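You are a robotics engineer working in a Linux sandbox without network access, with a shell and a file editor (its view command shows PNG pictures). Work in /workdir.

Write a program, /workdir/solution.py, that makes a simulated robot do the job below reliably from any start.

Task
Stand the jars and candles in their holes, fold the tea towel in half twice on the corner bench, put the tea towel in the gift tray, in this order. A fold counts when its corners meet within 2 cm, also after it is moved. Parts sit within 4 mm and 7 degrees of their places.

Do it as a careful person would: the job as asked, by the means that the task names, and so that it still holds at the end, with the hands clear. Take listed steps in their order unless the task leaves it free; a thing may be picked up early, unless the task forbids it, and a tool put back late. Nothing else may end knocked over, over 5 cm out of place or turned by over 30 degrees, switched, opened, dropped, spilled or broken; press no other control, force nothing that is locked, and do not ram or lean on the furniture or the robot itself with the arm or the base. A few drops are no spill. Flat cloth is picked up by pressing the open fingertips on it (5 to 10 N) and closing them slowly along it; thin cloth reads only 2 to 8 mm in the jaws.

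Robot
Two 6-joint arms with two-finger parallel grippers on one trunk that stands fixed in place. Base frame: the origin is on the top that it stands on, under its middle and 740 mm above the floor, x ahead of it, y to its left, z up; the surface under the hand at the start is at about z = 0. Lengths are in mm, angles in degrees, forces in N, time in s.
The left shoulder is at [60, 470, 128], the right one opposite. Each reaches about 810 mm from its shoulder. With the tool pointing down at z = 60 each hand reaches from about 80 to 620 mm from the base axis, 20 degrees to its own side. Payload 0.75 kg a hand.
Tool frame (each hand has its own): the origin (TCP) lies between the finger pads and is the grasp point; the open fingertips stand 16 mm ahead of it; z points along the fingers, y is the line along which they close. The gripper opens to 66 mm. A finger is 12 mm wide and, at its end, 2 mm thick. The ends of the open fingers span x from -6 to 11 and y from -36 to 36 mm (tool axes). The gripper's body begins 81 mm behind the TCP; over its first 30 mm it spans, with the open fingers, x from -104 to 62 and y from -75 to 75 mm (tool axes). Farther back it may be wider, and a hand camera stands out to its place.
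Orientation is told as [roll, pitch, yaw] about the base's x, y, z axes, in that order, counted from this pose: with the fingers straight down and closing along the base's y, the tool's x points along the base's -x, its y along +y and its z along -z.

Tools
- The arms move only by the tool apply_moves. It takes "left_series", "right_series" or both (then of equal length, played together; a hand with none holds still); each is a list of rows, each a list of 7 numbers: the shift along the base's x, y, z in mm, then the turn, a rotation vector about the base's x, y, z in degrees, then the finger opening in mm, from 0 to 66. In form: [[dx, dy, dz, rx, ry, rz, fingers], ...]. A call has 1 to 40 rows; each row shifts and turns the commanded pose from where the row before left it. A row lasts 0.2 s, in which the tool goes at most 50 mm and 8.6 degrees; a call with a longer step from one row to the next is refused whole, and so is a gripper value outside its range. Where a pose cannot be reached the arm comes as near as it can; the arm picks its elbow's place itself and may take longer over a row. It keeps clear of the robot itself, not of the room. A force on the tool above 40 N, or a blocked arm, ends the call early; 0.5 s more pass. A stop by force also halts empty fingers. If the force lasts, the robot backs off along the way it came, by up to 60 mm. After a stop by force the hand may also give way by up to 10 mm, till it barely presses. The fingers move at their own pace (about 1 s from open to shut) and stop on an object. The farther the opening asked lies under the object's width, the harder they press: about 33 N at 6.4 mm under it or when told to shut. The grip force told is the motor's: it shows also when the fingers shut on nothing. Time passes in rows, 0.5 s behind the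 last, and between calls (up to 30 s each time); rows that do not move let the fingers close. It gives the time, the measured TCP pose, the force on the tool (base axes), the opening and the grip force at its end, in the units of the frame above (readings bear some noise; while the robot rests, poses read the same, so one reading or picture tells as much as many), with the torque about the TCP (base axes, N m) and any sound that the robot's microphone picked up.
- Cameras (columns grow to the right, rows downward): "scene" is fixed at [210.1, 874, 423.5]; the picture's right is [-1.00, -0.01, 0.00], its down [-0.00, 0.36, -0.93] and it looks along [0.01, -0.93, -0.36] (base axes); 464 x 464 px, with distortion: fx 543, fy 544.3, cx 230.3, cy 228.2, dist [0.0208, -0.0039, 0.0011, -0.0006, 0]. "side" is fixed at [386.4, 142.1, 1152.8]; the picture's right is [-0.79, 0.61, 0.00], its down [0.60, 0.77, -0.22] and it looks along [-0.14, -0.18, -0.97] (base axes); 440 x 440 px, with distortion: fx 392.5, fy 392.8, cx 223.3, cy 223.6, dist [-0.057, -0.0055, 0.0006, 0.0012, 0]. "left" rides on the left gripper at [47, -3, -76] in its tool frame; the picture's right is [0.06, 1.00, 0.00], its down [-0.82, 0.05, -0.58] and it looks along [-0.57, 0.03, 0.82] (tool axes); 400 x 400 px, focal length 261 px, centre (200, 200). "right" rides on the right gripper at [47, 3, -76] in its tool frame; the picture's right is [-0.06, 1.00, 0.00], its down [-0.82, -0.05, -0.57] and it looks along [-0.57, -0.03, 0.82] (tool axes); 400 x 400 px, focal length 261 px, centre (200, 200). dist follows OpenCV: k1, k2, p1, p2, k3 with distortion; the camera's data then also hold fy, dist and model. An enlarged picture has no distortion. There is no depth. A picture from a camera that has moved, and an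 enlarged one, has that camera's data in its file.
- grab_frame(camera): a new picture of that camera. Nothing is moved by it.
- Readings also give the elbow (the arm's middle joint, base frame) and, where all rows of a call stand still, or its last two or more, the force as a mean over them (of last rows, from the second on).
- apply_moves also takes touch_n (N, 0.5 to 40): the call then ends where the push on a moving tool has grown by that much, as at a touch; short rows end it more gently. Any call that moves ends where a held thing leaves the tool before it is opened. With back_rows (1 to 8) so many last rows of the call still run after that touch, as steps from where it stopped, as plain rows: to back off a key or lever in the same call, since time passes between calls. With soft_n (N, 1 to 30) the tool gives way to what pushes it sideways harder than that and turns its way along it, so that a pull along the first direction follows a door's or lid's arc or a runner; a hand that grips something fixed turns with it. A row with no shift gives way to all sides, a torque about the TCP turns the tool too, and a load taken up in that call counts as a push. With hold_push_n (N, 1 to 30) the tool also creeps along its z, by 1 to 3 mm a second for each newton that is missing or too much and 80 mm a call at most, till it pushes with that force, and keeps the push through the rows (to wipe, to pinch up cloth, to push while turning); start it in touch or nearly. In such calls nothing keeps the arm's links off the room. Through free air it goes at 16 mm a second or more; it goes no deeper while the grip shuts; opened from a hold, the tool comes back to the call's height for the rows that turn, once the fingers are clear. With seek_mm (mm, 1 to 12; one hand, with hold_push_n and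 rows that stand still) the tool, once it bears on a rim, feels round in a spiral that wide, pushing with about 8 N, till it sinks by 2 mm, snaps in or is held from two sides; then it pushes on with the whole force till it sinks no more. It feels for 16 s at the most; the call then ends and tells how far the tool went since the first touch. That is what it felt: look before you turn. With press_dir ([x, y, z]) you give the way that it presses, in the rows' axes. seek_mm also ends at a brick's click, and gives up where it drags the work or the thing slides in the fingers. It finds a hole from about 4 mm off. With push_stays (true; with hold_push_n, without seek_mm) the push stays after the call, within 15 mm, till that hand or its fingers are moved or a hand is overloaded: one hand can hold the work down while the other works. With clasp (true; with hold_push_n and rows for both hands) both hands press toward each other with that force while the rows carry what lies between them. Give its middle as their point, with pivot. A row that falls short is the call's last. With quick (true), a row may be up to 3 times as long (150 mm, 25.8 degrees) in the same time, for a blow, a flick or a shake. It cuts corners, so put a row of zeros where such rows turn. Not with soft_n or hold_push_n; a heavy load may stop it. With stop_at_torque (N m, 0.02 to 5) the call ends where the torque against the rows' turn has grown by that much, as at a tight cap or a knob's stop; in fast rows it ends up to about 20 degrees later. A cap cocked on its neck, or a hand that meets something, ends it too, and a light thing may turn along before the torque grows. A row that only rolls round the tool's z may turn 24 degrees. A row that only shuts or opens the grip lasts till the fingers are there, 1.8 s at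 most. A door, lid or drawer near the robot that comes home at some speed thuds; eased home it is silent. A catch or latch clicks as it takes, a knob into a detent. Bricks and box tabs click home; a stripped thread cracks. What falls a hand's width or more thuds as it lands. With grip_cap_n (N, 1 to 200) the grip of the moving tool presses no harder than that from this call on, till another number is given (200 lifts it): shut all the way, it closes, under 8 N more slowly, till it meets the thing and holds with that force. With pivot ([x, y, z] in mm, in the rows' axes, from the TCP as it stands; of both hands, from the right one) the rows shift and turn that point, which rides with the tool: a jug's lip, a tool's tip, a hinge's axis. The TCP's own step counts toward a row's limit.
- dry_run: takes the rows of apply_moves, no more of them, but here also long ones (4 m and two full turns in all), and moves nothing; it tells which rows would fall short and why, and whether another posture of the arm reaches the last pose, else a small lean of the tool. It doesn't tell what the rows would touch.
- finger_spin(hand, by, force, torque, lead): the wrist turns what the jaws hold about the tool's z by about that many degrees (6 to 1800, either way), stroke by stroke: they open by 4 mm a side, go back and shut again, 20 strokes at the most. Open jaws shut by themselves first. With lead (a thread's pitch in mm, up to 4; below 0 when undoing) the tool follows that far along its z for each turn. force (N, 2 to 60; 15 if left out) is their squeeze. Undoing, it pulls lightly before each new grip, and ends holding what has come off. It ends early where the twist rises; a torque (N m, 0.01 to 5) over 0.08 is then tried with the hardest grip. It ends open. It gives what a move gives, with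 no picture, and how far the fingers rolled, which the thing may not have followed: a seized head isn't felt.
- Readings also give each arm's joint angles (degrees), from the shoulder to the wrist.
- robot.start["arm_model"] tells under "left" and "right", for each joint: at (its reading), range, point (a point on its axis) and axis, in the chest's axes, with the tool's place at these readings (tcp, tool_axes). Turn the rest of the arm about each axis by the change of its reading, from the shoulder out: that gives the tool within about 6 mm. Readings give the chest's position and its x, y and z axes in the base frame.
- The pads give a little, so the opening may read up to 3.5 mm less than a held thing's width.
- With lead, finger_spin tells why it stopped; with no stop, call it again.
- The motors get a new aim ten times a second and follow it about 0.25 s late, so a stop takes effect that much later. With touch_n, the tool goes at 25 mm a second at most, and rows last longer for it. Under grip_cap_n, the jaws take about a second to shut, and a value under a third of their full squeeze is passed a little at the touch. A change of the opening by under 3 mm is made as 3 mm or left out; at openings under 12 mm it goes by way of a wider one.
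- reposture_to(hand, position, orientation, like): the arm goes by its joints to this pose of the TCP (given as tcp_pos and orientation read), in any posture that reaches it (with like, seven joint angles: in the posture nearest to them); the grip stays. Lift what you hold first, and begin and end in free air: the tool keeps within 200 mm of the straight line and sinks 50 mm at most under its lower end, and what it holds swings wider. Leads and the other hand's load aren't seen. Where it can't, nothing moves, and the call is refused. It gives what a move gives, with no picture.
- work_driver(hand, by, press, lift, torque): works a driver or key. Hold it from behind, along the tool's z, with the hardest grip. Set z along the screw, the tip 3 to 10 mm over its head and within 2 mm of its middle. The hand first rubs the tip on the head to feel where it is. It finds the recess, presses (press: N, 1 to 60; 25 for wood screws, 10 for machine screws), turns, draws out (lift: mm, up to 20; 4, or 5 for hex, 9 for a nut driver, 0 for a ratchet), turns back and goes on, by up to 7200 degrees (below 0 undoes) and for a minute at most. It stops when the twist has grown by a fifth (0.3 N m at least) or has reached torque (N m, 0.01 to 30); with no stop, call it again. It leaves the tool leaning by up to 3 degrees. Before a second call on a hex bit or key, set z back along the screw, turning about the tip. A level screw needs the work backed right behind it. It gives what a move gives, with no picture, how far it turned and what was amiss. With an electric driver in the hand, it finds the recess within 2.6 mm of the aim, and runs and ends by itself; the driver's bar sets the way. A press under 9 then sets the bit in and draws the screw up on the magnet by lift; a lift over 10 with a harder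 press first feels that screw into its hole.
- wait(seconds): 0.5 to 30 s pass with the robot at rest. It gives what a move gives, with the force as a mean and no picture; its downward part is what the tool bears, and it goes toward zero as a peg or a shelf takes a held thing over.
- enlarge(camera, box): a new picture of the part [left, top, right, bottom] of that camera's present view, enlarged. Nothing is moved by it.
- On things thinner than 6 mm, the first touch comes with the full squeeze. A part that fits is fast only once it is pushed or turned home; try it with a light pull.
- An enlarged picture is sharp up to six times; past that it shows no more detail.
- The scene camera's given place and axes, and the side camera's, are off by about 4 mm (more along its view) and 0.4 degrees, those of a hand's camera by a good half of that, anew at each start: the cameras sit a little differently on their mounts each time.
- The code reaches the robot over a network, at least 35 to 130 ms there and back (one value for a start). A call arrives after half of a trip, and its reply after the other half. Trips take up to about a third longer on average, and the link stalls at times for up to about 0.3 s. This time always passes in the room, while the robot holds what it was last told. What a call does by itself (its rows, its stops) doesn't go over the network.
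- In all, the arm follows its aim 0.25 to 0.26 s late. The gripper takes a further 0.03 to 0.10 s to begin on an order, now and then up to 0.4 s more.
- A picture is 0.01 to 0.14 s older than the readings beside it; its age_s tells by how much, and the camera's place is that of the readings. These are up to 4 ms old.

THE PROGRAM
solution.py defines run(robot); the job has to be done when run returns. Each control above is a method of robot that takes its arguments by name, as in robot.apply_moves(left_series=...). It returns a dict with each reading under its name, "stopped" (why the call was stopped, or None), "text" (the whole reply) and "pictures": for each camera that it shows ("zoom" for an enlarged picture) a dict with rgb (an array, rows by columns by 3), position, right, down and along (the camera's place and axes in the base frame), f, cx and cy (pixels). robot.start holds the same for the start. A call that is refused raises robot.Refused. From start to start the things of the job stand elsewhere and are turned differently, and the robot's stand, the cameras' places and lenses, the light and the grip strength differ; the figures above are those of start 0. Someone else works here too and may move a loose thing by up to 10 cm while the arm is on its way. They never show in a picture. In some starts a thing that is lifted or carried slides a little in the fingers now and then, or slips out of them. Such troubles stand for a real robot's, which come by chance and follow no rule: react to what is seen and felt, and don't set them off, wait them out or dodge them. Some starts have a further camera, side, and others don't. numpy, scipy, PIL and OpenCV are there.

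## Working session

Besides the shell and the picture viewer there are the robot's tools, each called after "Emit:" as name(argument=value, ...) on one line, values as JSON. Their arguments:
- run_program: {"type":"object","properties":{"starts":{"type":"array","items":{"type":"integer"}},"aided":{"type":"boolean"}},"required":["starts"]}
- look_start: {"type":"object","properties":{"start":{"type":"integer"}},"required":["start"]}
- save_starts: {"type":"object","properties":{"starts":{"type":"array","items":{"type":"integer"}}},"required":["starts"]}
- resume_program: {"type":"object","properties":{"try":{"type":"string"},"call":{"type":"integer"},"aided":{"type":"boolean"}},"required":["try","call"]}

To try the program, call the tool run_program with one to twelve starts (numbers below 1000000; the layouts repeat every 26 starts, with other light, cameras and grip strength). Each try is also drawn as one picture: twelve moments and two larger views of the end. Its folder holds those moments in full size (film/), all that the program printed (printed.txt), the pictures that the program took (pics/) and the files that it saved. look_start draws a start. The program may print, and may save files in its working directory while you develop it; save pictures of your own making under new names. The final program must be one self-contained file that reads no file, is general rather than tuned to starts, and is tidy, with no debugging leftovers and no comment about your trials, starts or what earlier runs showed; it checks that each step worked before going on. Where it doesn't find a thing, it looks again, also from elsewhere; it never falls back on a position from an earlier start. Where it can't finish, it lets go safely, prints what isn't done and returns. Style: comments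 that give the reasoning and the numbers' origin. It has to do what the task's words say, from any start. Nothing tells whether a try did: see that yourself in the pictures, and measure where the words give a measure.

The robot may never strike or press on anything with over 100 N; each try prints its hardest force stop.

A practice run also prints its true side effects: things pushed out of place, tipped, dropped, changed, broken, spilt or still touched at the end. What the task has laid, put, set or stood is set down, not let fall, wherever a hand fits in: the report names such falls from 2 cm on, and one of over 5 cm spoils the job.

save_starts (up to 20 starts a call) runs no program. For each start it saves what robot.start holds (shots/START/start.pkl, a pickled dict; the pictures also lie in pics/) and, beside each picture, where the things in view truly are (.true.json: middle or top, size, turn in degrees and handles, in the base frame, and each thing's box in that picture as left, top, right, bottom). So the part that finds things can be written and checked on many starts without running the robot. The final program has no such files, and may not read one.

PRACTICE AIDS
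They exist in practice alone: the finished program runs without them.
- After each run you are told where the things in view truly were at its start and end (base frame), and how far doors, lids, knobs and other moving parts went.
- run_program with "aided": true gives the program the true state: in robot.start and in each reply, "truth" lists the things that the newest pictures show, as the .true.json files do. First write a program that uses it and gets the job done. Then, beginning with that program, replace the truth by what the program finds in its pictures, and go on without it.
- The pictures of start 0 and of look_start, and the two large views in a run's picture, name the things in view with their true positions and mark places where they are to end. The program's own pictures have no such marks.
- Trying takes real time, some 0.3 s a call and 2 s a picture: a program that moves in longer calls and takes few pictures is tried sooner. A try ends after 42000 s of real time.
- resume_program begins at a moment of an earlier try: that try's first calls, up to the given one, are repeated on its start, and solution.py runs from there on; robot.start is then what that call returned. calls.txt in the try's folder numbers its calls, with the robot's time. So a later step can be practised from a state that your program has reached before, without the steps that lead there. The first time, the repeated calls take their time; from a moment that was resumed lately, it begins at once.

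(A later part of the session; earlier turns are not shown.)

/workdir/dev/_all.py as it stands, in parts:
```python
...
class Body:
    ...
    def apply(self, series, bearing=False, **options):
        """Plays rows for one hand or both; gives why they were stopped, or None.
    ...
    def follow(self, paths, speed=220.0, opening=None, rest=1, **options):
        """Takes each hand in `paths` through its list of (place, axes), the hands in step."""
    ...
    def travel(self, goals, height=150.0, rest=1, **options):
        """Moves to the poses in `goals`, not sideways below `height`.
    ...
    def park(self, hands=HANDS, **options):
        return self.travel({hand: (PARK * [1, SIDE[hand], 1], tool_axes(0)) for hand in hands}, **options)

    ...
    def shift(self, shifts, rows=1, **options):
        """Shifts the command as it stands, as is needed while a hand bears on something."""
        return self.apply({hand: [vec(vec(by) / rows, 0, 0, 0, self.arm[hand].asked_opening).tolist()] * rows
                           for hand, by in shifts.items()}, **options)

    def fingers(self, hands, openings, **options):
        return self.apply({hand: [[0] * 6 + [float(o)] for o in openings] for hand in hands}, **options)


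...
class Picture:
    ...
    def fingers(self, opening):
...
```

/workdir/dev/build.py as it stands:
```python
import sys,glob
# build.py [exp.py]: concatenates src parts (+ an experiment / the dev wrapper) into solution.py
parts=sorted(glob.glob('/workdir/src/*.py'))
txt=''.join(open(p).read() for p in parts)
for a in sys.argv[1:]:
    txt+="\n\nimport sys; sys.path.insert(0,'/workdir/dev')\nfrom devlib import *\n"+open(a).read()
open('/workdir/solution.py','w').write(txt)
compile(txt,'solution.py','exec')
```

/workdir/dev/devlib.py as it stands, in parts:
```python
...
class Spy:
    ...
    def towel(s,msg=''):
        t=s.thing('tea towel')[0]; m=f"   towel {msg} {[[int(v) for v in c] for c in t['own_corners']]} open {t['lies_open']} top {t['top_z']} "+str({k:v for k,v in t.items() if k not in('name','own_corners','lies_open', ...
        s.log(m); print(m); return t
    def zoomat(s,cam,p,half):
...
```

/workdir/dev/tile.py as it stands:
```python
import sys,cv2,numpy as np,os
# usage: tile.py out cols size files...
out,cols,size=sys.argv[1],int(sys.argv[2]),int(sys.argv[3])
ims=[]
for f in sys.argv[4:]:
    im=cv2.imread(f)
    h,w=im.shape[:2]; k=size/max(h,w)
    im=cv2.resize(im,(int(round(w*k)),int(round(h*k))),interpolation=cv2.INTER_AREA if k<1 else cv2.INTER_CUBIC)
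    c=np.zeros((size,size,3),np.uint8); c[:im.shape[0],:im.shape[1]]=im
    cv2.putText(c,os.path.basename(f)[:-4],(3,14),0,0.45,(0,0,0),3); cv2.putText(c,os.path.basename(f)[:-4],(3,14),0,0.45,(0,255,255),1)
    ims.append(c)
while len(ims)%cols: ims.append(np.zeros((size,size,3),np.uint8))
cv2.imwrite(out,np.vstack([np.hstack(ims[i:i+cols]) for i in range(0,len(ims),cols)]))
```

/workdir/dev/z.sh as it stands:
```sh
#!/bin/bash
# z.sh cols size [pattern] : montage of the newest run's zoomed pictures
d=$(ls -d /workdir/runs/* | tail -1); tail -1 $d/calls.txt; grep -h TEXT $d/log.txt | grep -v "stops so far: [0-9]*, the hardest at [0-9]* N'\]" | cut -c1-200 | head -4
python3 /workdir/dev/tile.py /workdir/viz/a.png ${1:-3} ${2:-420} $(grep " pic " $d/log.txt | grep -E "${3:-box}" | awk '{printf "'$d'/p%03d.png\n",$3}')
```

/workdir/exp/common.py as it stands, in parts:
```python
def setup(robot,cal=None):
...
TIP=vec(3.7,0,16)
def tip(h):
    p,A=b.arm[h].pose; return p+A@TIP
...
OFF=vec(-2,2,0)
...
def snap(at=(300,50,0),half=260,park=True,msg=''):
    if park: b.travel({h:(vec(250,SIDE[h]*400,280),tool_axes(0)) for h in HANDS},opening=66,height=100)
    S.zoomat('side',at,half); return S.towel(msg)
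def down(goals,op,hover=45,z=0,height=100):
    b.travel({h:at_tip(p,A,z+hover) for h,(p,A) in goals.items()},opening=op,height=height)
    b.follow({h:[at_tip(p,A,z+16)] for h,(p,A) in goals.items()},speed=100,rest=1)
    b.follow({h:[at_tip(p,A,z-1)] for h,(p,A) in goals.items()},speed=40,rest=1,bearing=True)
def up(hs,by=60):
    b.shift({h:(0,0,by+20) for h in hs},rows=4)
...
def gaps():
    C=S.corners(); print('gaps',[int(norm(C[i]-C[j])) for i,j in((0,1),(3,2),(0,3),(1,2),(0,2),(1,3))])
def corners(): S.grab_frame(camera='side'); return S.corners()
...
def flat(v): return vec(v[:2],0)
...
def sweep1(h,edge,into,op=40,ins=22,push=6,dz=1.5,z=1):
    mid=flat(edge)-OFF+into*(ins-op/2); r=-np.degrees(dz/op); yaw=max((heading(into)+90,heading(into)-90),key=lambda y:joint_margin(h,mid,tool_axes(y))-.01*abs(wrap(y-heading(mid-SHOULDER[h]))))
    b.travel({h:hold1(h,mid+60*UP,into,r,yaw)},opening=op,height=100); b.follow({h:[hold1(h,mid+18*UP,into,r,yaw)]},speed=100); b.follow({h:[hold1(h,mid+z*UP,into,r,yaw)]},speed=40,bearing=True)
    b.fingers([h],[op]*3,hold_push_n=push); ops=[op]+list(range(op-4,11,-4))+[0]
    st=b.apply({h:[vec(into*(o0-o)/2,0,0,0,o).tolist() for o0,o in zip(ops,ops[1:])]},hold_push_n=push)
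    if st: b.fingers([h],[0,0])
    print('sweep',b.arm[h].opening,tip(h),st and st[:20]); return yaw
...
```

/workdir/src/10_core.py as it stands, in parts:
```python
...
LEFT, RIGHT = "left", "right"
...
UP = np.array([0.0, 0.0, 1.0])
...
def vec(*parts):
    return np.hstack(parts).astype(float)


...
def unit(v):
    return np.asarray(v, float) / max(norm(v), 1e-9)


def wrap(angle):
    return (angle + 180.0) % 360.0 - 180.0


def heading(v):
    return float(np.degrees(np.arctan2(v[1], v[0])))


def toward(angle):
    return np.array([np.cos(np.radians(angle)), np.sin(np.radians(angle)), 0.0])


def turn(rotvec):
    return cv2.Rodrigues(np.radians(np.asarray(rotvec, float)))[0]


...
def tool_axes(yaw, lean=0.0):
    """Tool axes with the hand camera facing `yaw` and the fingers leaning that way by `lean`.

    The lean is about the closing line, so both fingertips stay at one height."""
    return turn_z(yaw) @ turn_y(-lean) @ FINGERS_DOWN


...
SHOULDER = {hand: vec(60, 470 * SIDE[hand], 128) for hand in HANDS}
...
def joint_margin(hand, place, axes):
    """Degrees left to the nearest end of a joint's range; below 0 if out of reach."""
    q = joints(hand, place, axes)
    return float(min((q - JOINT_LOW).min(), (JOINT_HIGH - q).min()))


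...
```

Emit:
resume_program(try="runs/070_start2", call=278, aided=true)

```text
start 2: the program ran to its end; ended at 383 s after 24 calls; force stops 0; side effects: none; picture: runs/071_start2/film.png
truly, at the start (base frame, mm): gift tray middle [317.0, -305.0, 12.0], turned -74.0 degrees; jam jar middle [256.0, 394.0, 33.0], turned -90.0 degrees; jam jar middle [330.0, 394.0, 33.0], turned -90.0 degrees; jam jar middle [404.0, 394.0, 33.0], turned -90.0 degrees; beeswax candle middle [256.0, 326.0, 41.0], turned -90.0 degrees; beeswax candle middle [352.0, 326.0, 41.0], turned -94.0 degrees; beeswax candle middle [404.0, 326.0, 41.0], turned -90.0 degrees; tea towel middle [339.0, 25.0, 21.0], its own corners [[338.0, 142.0, 2.0], [279.0, 7.0, 2.0], [370.0, -80.0, 1.0], [404.0, 107.0, 1.0]], 23% lying open; corner bench top [300.0, 28.0, 0.0], turned -90.0 degrees; gift tray top [262.0, -320.0, 6.0], turned -74.0 degrees; plywood goods board middle [330.0, 362.0, 5.0], turned -90.0 degrees
truly, at the end (base frame, mm): gift tray middle [317.0, -314.0, 12.0], turned -73.0 degrees; jam jar middle [256.0, 394.0, 33.0], turned -90.0 degrees; jam jar middle [330.0, 394.0, 33.0], turned -90.0 degrees; jam jar middle [404.0, 394.0, 33.0], turned -90.0 degrees; beeswax candle middle [256.0, 326.0, 41.0], turned -90.0 degrees; beeswax candle middle [352.0, 326.0, 41.0], turned -94.0 degrees; beeswax candle middle [404.0, 326.0, 41.0], turned -90.0 degrees; tea towel middle [389.0, 50.0, 5.0], its own corners [[481.0, 126.0, 1.0], [451.0, 123.0, 10.0], [464.0, 127.0, 3.0], [457.0, 139.0, 1.0]], 27% lying open; corner bench top [300.0, 28.0, 0.0], turned -90.0 degrees; gift tray top [263.0, -331.0, 6.0], turned -73.0 degrees; plywood goods board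 middle [330.0, 362.0, 5.0], turned -90.0 degrees; green t-shirt middle [379.0, 560.0, 35.0], its own corners (two of the hem, then the upper outer ends) [[281.0, 538.0, 2.0], [371.0, 525.0, 1.0], [450.0, 489.0, 1.0], [344.0, 658.0, 1.0]], the middle of its top edge [476.0, 599.0, 8.0], 22% lying open
gaps [30, 14, 26, 15, 16, 20]
sweep 0.5 [370.1 -34.    3.1] None
roll -12 roll -33 roll -39    towel  [[481, 126, 1], [451, 123, 10], [464, 127, 3], [457, 139, 1]] open 0.27 top 26.0 
   towel  [[481, 126, 1], [451, 123, 10], [464, 127, 3], [457, 139, 1]] open 0.27 top 26.0 
   towel  [[481, 126, 1], [451, 123, 10], [464, 127, 3], [457, 139, 1]] open 0.27 top 26.0 
   towel  [[481, 126, 1], [451, 123, 10], [464, 127, 3], [457, 139, 1]] open 0.27 top 26.0 
gaps [31, 14, 27, 15, 17, 19]
   towel  [[481, 126, 1], [451, 123, 10], [464, 127, 3], [457, 139, 1]] open 0.27 top 26.0
```

```bash
cd /workdir && dev/z.sh 3 450
```

```text
302 383.4 s enlarge
   TEXT ['stopped in row 4 (right hand): the held thing left the tool; the commanded pose is now the measured one']
```

View /workdir/viz/a.png

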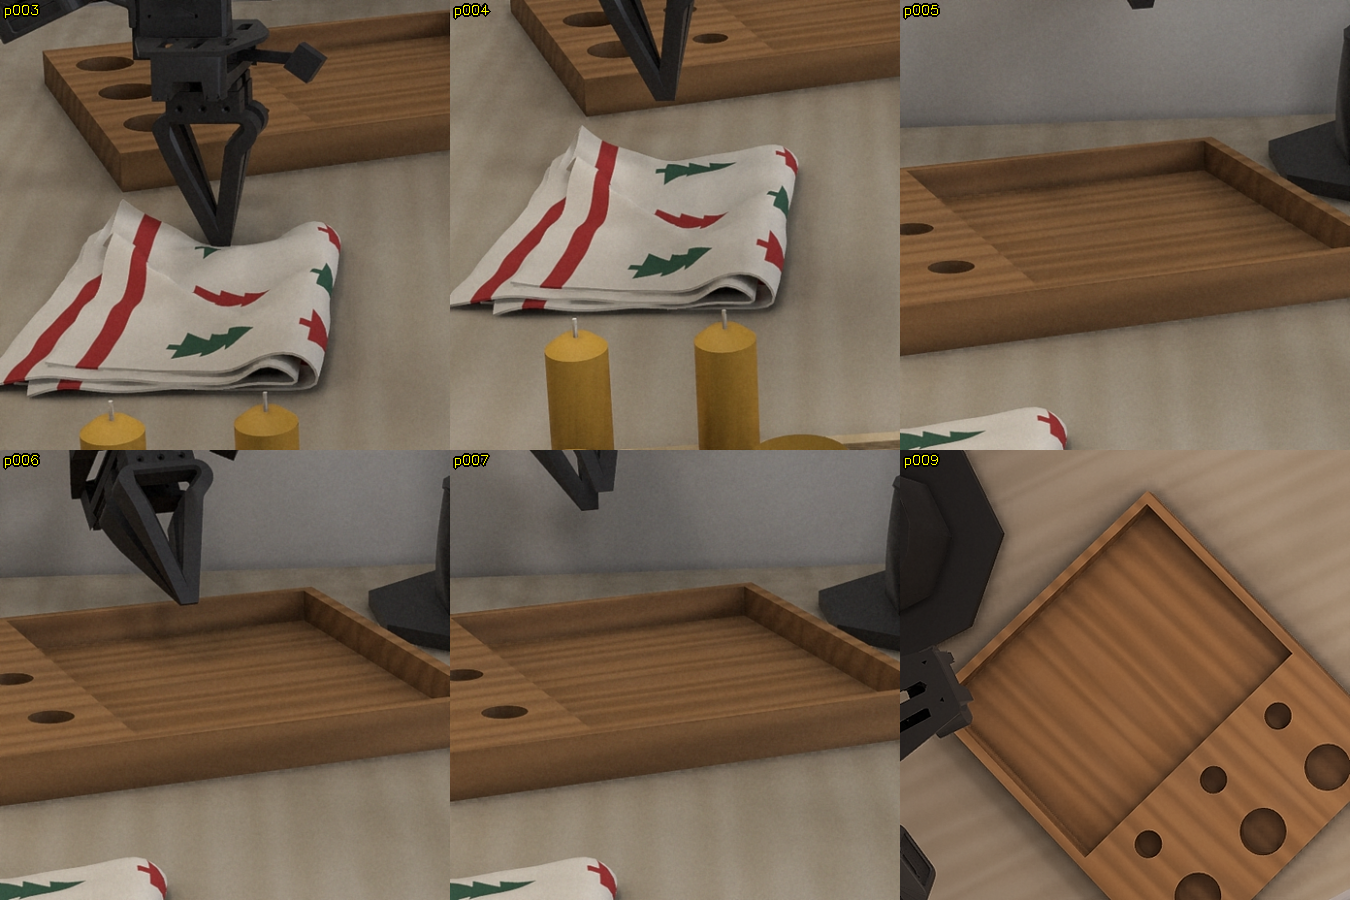

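```bash
cd /workdir && cat > exp/f6.py <<'EOF'
def stow(edge,into,length,bay,back,z,h=RIGHT,ins=32,op=48,dz=5):
    yaw=sweep1(h,edge,into,op=op,ins=ins,push=6,dz=dz,z=5); z(tip(h)); hang=length-ins; p=flat(tip(h)); side=wrap(yaw-heading(into))
    def P(q,zz,r=0,t=back):
        for lean in (0,10,20,30,40):
            A=turn(r*np.cross(UP,t))@tool_axes(heading(t)+side,lean*np.sign(toward(heading(t)+side)@(q-SHOULDER[h]))); out=(flat(q)+zz*UP-A@TIP,A)
            if joint_margin(h,*out)>2: break
        return out
    b.follow({h:[P(p+15*into,35,0,into),P(p+.5*hang*into,.8*hang,0,into),P(p+.8*hang*into,hang+15,0,into),P(p+.8*hang*into,hang+70,0,into)]},speed=100); z(tip(h)-hang/2*UP); S.towel(); print(R.opening)
    end=flat(bay)-OFF+back*(length/2)
    b.follow({h:[P(end-15*back,hang+70)]},speed=150,rest=4); S.towel()
    for s,zz,r in ((.15,1.05,0),(.3,.85,-10),(.6,.55,-20),(.85,.27,-30),(1,.12,-30)):
        b.follow({h:[P(end-s*hang*back,6+zz*hang,r)]},speed=90)
        if s in (.3,.85): z(bay); S.towel()
    b.fingers([h],[24]); b.follow({h:[P(end-(hang+12)*back,32,-30),P(end-(hang+35)*back,90,-20)]},speed=60); z(bay); gaps(); snap(bay,190)
def run(robot):
    setup(robot,'010_start2'); n=unit(vec(1,-.12,0)); d=np.cross(UP,n); C=corners(); gaps(); z=lambda p:S.zoomat('scene',p,120)
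    c=flat(C[2]+C[3])/2; stow(c-97*d-140*n,n,140,vec(262,-320,0),toward(16),z)
EOF
python3 dev/build.py exp/common.py exp/f6.py
```

```text
(no output)
```

Emit:
resume_program(try="runs/070_start2", call=278, aided=true)

```text
start 2: the program ran to its end; ended at 385 s after 24 calls; force stops 0; side effects: none; picture: runs/072_start2/film.png
truly, at the start (base frame, mm): gift tray middle [317.0, -305.0, 12.0], turned -74.0 degrees; jam jar middle [256.0, 394.0, 33.0], turned -90.0 degrees; jam jar middle [330.0, 394.0, 33.0], turned -90.0 degrees; jam jar middle [404.0, 394.0, 33.0], turned -90.0 degrees; beeswax candle middle [256.0, 326.0, 41.0], turned -90.0 degrees; beeswax candle middle [352.0, 326.0, 41.0], turned -94.0 degrees; beeswax candle middle [404.0, 326.0, 41.0], turned -90.0 degrees; tea towel middle [339.0, 25.0, 21.0], its own corners [[338.0, 142.0, 2.0], [279.0, 7.0, 2.0], [370.0, -80.0, 1.0], [404.0, 107.0, 1.0]], 23% lying open; corner bench top [300.0, 28.0, 0.0], turned -90.0 degrees; gift tray top [262.0, -320.0, 6.0], turned -74.0 degrees; plywood goods board middle [330.0, 362.0, 5.0], turned -90.0 degrees
truly, at the end (base frame, mm): gift tray middle [317.0, -305.0, 12.0], turned -74.0 degrees; jam jar middle [256.0, 394.0, 33.0], turned -90.0 degrees; jam jar middle [330.0, 394.0, 33.0], turned -90.0 degrees; jam jar middle [404.0, 394.0, 33.0], turned -90.0 degrees; beeswax candle middle [256.0, 326.0, 41.0], turned -90.0 degrees; beeswax candle middle [352.0, 326.0, 41.0], turned -94.0 degrees; beeswax candle middle [404.0, 326.0, 41.0], turned -90.0 degrees; tea towel middle [272.0, -314.0, 28.0], its own corners [[305.0, -261.0, 7.0], [323.0, -245.0, 10.0], [280.0, -257.0, 7.0], [267.0, -251.0, 8.0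]], 18% lying open; corner bench top [300.0, 28.0, 0.0], turned -90.0 degrees; gift tray top [262.0, -320.0, 6.0], turned -74.0 degrees; plywood goods board middle [330.0, 362.0, 5.0], turned -90.0 degrees; green t-shirt middle [379.0, 560.0, 35.0], its own corners (two of the hem, then the upper outer ends) [[281.0, 538.0, 2.0], [371.0, 525.0, 1.0], [450.0, 489.0, 1.0], [344.0, 658.0, 1.0]], the middle of its top edge [476.0, 599.0, 8.0], 22% lying open
gaps [30, 14, 26, 15, 16, 20]
sweep 4.2 [337.3  43.2   3.1] None
   towel  [[432, 76, 29], [453, 51, 57], [412, 92, 30], [427, 96, 37]] open 0.09 top 191.0 
3.9
   towel  [[310, -262, 29], [336, -265, 58], [297, -266, 25], [301, -255, 34]] open 0.1 top 196.0 
   towel  [[305, -260, 7], [304, -236, 7], [280, -257, 7], [268, -250, 7]] open 0.15 top 114.0 
   towel  [[305, -261, 7], [320, -241, 14], [280, -257, 7], [268, -251, 8]] open 0.17 top 84.0 
gaps [25, 14, 39, 44, 25, 54]
   towel  [[305, -261, 7], [323, -245, 10], [280, -257, 7], [267, -251, 8]] open 0.18 top 71.0
```

```bash
cd /workdir && dev/z.sh 3 450
```

```text
302 385.0 s enlarge
   TEXT ["right hand out of reach, approached as far as the arm can: row 5 (row 5: the arm would meet the robot's body; short by 3.0 mm and 3.0 degrees)"]
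   TEXT ["right hand out of reach, approached as far as the arm can: row 1 (row 1: the arm would meet the robot's body; short by 17.0 mm and 5.0 degrees)"]
   TEXT ["right hand out of reach, approached as far as the arm can: row 1 (row 1: the arm would meet the robot's body; short by 11.0 mm and 3.0 degrees)"]
```

View /workdir/viz/a.png

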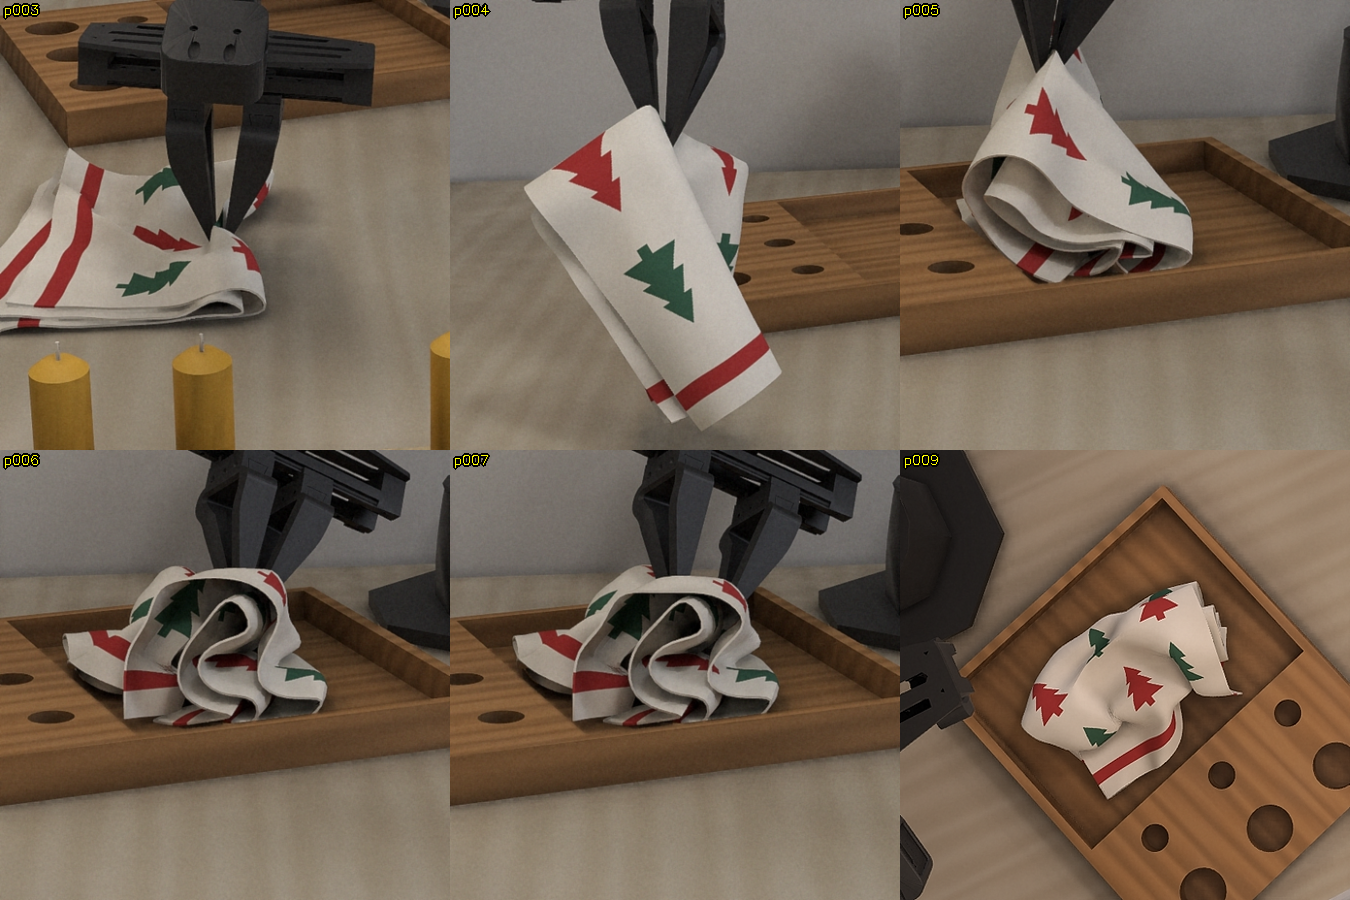

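```bash
cd /workdir
cat > exp/f6.py <<'EOF'
def stow(edge,into,length,bay,back,z,h=RIGHT,ins=30,op=30,elev=55):
    side=min((90,-90),key=lambda k:abs(wrap(heading(into)+k-heading(edge-SHOULDER[h])+20)))
    def P(q,zz,r=0,t=back):
        for lean in (0,10,20,30,40):
            A=turn(r*np.cross(UP,t))@tool_axes(heading(t)+side,lean*np.sign(toward(heading(t)+side)@(q-SHOULDER[h]))); out=(flat(q)+zz*UP-A@TIP,A)
            if joint_margin(h,*out)>2: break
        return out
    an=edge+150*into-30*np.cross(into,UP); down({LEFT:(an,tool_axes(-60,20))},0,z=7); b.fingers([LEFT],[0]*3,hold_push_n=4)
    g=edge-OFF; upv=np.sin(np.radians(elev))*into+np.cos(np.radians(elev))*UP; Q=lambda a,zz:P(g+a*into+flat(upv)*(op/2+2),zz+upv[2]*(op/2+2),elev-90,into)
    b.travel({h:Q(-15,50)},opening=op,height=100); b.follow({h:[Q(-15,12)]},speed=100); b.follow({h:[Q(-15,-1)]},speed=40,bearing=True)
    b.fingers([h],[op]*2,hold_push_n=3,press_dir=[0,0,-1]); b.shift({h:(ins+15)*into},rows=8,hold_push_n=3,press_dir=[0,0,-1]); S.zoomat('side',tip(h),90)
    b.follow({h:[Q(ins,4)]},speed=60,rest=0,bearing=True)
    b.apply({h:[vec(-upv*op/6,0,0,0,op*k/3).tolist() for k in (2,1,0)]+[[0]*7]},bearing=True); print('scoop',R.opening,tip(h)); up([LEFT],60); b.park([LEFT]); z(tip(h))
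    hang=length-ins; p=flat(tip(h))
    b.follow({h:[P(p+15*into,35,-30,into),P(p+.5*hang*into,.8*hang,-15,into),P(p+.8*hang*into,hang+15,0,into),P(p+.8*hang*into,hang+70,0,into)]},speed=100); z(tip(h)-hang/2*UP); S.towel(); print(R.opening)
    end=flat(bay)-OFF+back*(length/2)
    b.follow({h:[P(end-15*back,hang+70)]},speed=150,rest=4); S.towel()
    for s,zz,r in ((.15,1.05,0),(.3,.85,-10),(.6,.55,-20),(.85,.25,-30),(1,.08,-30)):
        b.follow({h:[P(end-s*hang*back,6+zz*hang,r)]},speed=90)
        if s in (.3,.85): z(bay); S.towel()
    b.fingers([h],[24]); b.follow({h:[P(end-(hang+12)*back,32,-30),P(end-(hang+35)*back,90,-20)]},speed=60); z(bay); gaps(); snap(bay,190)
def run(robot):
    setup(robot,'010_start2'); n=unit(vec(1,-.12,0)); d=np.cross(UP,n); C=corners(); gaps(); z=lambda p:S.zoomat('scene',p,120)
    c=flat(C[2]+C[3])/2; stow(c-195*d-72*n,d,195,vec(262,-320,0),toward(106),z)
EOF
python3 dev/build.py exp/common.py exp/f6.py
```

```text
(no output)
```

Emit:
resume_program(try="runs/070_start2", call=278, aided=true)

```text
start 2: the program ran to its end; ended at 396 s after 33 calls; force stops 0; side effects: none; picture: runs/073_start2/film.png
truly, at the start (base frame, mm): gift tray middle [317.0, -305.0, 12.0], turned -74.0 degrees; jam jar middle [256.0, 394.0, 33.0], turned -90.0 degrees; jam jar middle [330.0, 394.0, 33.0], turned -90.0 degrees; jam jar middle [404.0, 394.0, 33.0], turned -90.0 degrees; beeswax candle middle [256.0, 326.0, 41.0], turned -90.0 degrees; beeswax candle middle [352.0, 326.0, 41.0], turned -94.0 degrees; beeswax candle middle [404.0, 326.0, 41.0], turned -90.0 degrees; tea towel middle [339.0, 25.0, 21.0], its own corners [[338.0, 142.0, 2.0], [279.0, 7.0, 2.0], [370.0, -80.0, 1.0], [404.0, 107.0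, 1.0]], 23% lying open; corner bench top [300.0, 28.0, 0.0], turned -90.0 degrees; gift tray top [262.0, -320.0, 6.0], turned -74.0 degrees; plywood goods board middle [330.0, 362.0, 5.0], turned -90.0 degrees
truly, at the end (base frame, mm): gift tray middle [317.0, -305.0, 12.0], turned -74.0 degrees; jam jar middle [256.0, 394.0, 33.0], turned -90.0 degrees; jam jar middle [330.0, 394.0, 33.0], turned -90.0 degrees; jam jar middle [404.0, 394.0, 33.0], turned -90.0 degrees; beeswax candle middle [256.0, 326.0, 41.0], turned -90.0 degrees; beeswax candle middle [352.0, 326.0, 41.0], turned -94.0 degrees; beeswax candle middle [404.0, 326.0, 41.0], turned -90.0 degrees; tea towel middle [266.0, -330.0, 16.0], its own corners [[331.0, -239.0, 7.0], [291.0, -230.0, 13.0], [320.0, -249.0, 8.0], [311.0, -234.0, 7.0]], 24% lying open; corner bench top [300.0, 28.0, 0.0], turned -90.0 degrees; gift tray top [262.0, -320.0, 6.0], turned -74.0 degrees; plywood goods board middle [330.0, 362.0, 5.0], turned -90.0 degrees; green t-shirt middle [379.0, 560.0, 35.0], its own corners (two of the hem, then the upper outer ends) [[281.0, 538.0, 2.0], [371.0, 525.0, 1.0], [450.0, 489.0, 1.0], [344.0, 658.0, 1.0]], the middle of its top edge [476.0, 599.0, 8.0], 22% lying open
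gaps [30, 14, 26, 15, 16, 20]
scoop 4.7 [369.2 -27.3   9. ]
   towel  [[480, 94, 1], [453, 101, 7], [463, 104, 1], [457, 116, 1]] open 0.14 top 169.0 
3.4
   towel  [[328, -221, 49], [291, -206, 46], [309, -243, 31], [303, -241, 29]] open 0.07 top 237.0 
   towel  [[332, -239, 7], [297, -228, 13], [317, -247, 9], [310, -234, 7]] open 0.1 top 174.0 
   towel  [[332, -240, 7], [295, -229, 15], [317, -247, 9], [310, -234, 7]] open 0.21 top 70.0 
gaps [41, 17, 20, 35, 14, 21]
   towel  [[331, -239, 7], [291, -230, 13], [320, -249, 8], [311, -234, 7]] open 0.24 top 42.0
```

```bash
cd /workdir && dev/z.sh 4 390
```

```text
311 396.0 s enlarge
   TEXT ['right hand out of reach, approached as far as the arm can: row 9 (row 9: the arm is stretched; short by 6.0 mm and 4.0 degrees)']
```

View /workdir/viz/a.png

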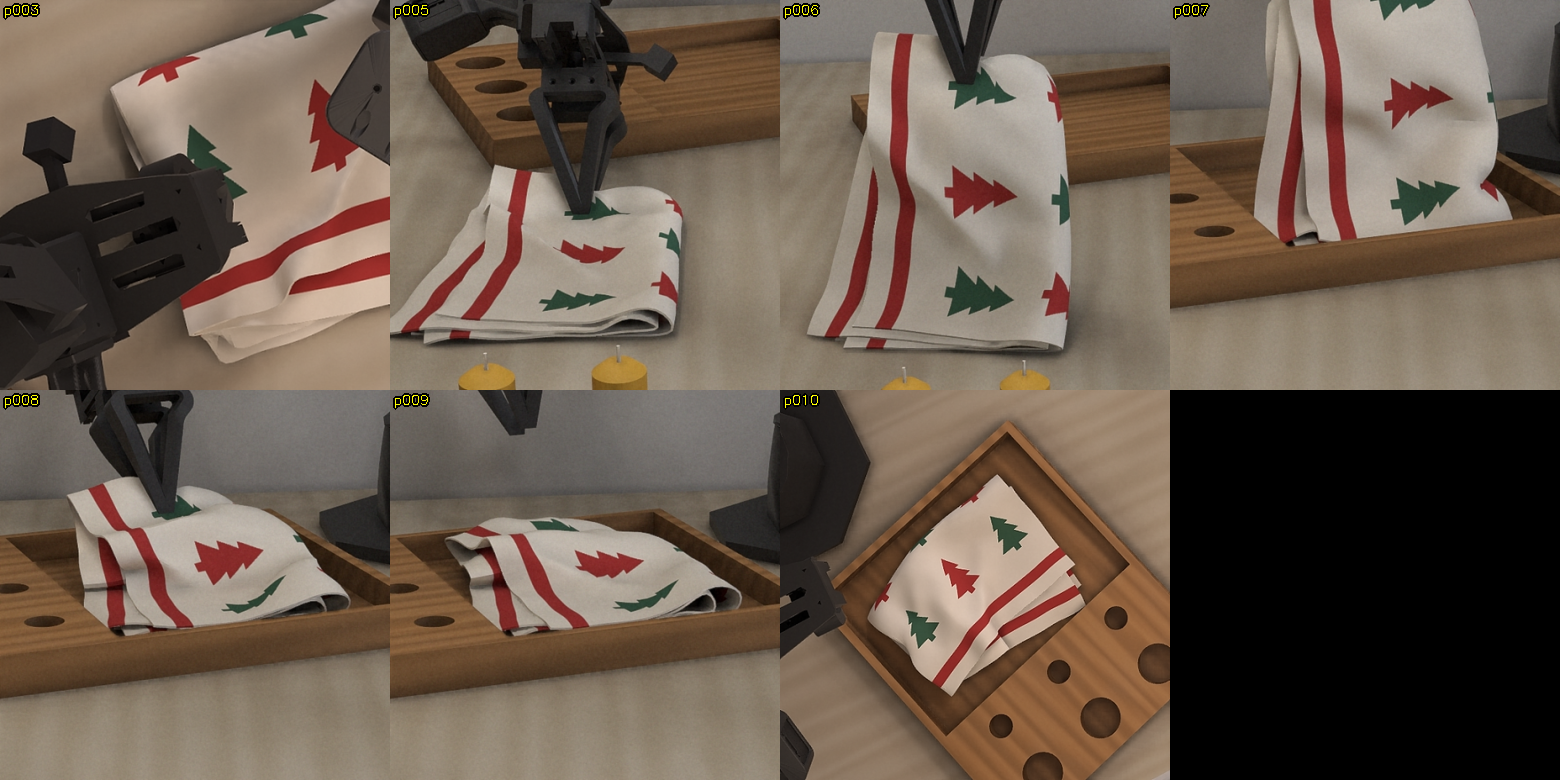

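```bash
cd /workdir; ls; wc -l src/*.py exp/*.py dev/*.py
```

```text
dev
exp
pics
runs
shots
solution.py
src
start0
viz
   152 src/10_core.py
    39 src/15_bias.py
   189 src/20_motion.py
   212 src/30_picture.py
   175 src/40_tray.py
   129 src/45_eyes.py
    46 src/50_survey.py
   148 src/55_parts_sight.py
   235 src/60_parts.py
   281 exp/common.py
     9 exp/e1.py
     6 exp/e2.py
    18 exp/e3.py
    62 exp/e4.py
    17 exp/e5.py
     5 exp/e6.py
    25 exp/e7.py
     9 exp/f1.py
     8 exp/f2.py
     9 exp/f3.py
     4 exp/f4.py
    13 exp/f5.py
    24 exp/f6.py
    15 exp/spy_parts.py
     9 exp/spy_track.py
  1325 dev/_all.py
     8 dev/build.py
    44 dev/devlib.py
    14 dev/grid.py
    25 dev/kin.py
    14 dev/mont.py
    29 dev/off.py
    13 dev/plan.py
    10 dev/plot.py
    10 dev/summ.py
    19 dev/t1.py
    28 dev/t10.py
    25 dev/t11.py
    10 dev/t12.py
     7 dev/t13.py
    24 dev/t2.py
    17 dev/t20.py
     9 dev/t21.py
    23 dev/t22.py
    21 dev/t23.py
    26 dev/t24.py
    40 dev/t25.py
    23 dev/t26.py
    21 dev/t27.py
    13 dev/t28.py
    25 dev/t3.py
    10 dev/t30.py
    14 dev/t4.py
    23 dev/t5.py
    13 dev/t6.py
     9 dev/t7.py
    10 dev/t8.py
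    14 dev/t9.py
    13 dev/tile.py
    24 dev/tips.py
    61 dev/trayfit0.py
    13 dev/traygeo.py
    80 dev/xlib.py
  3946 total
```

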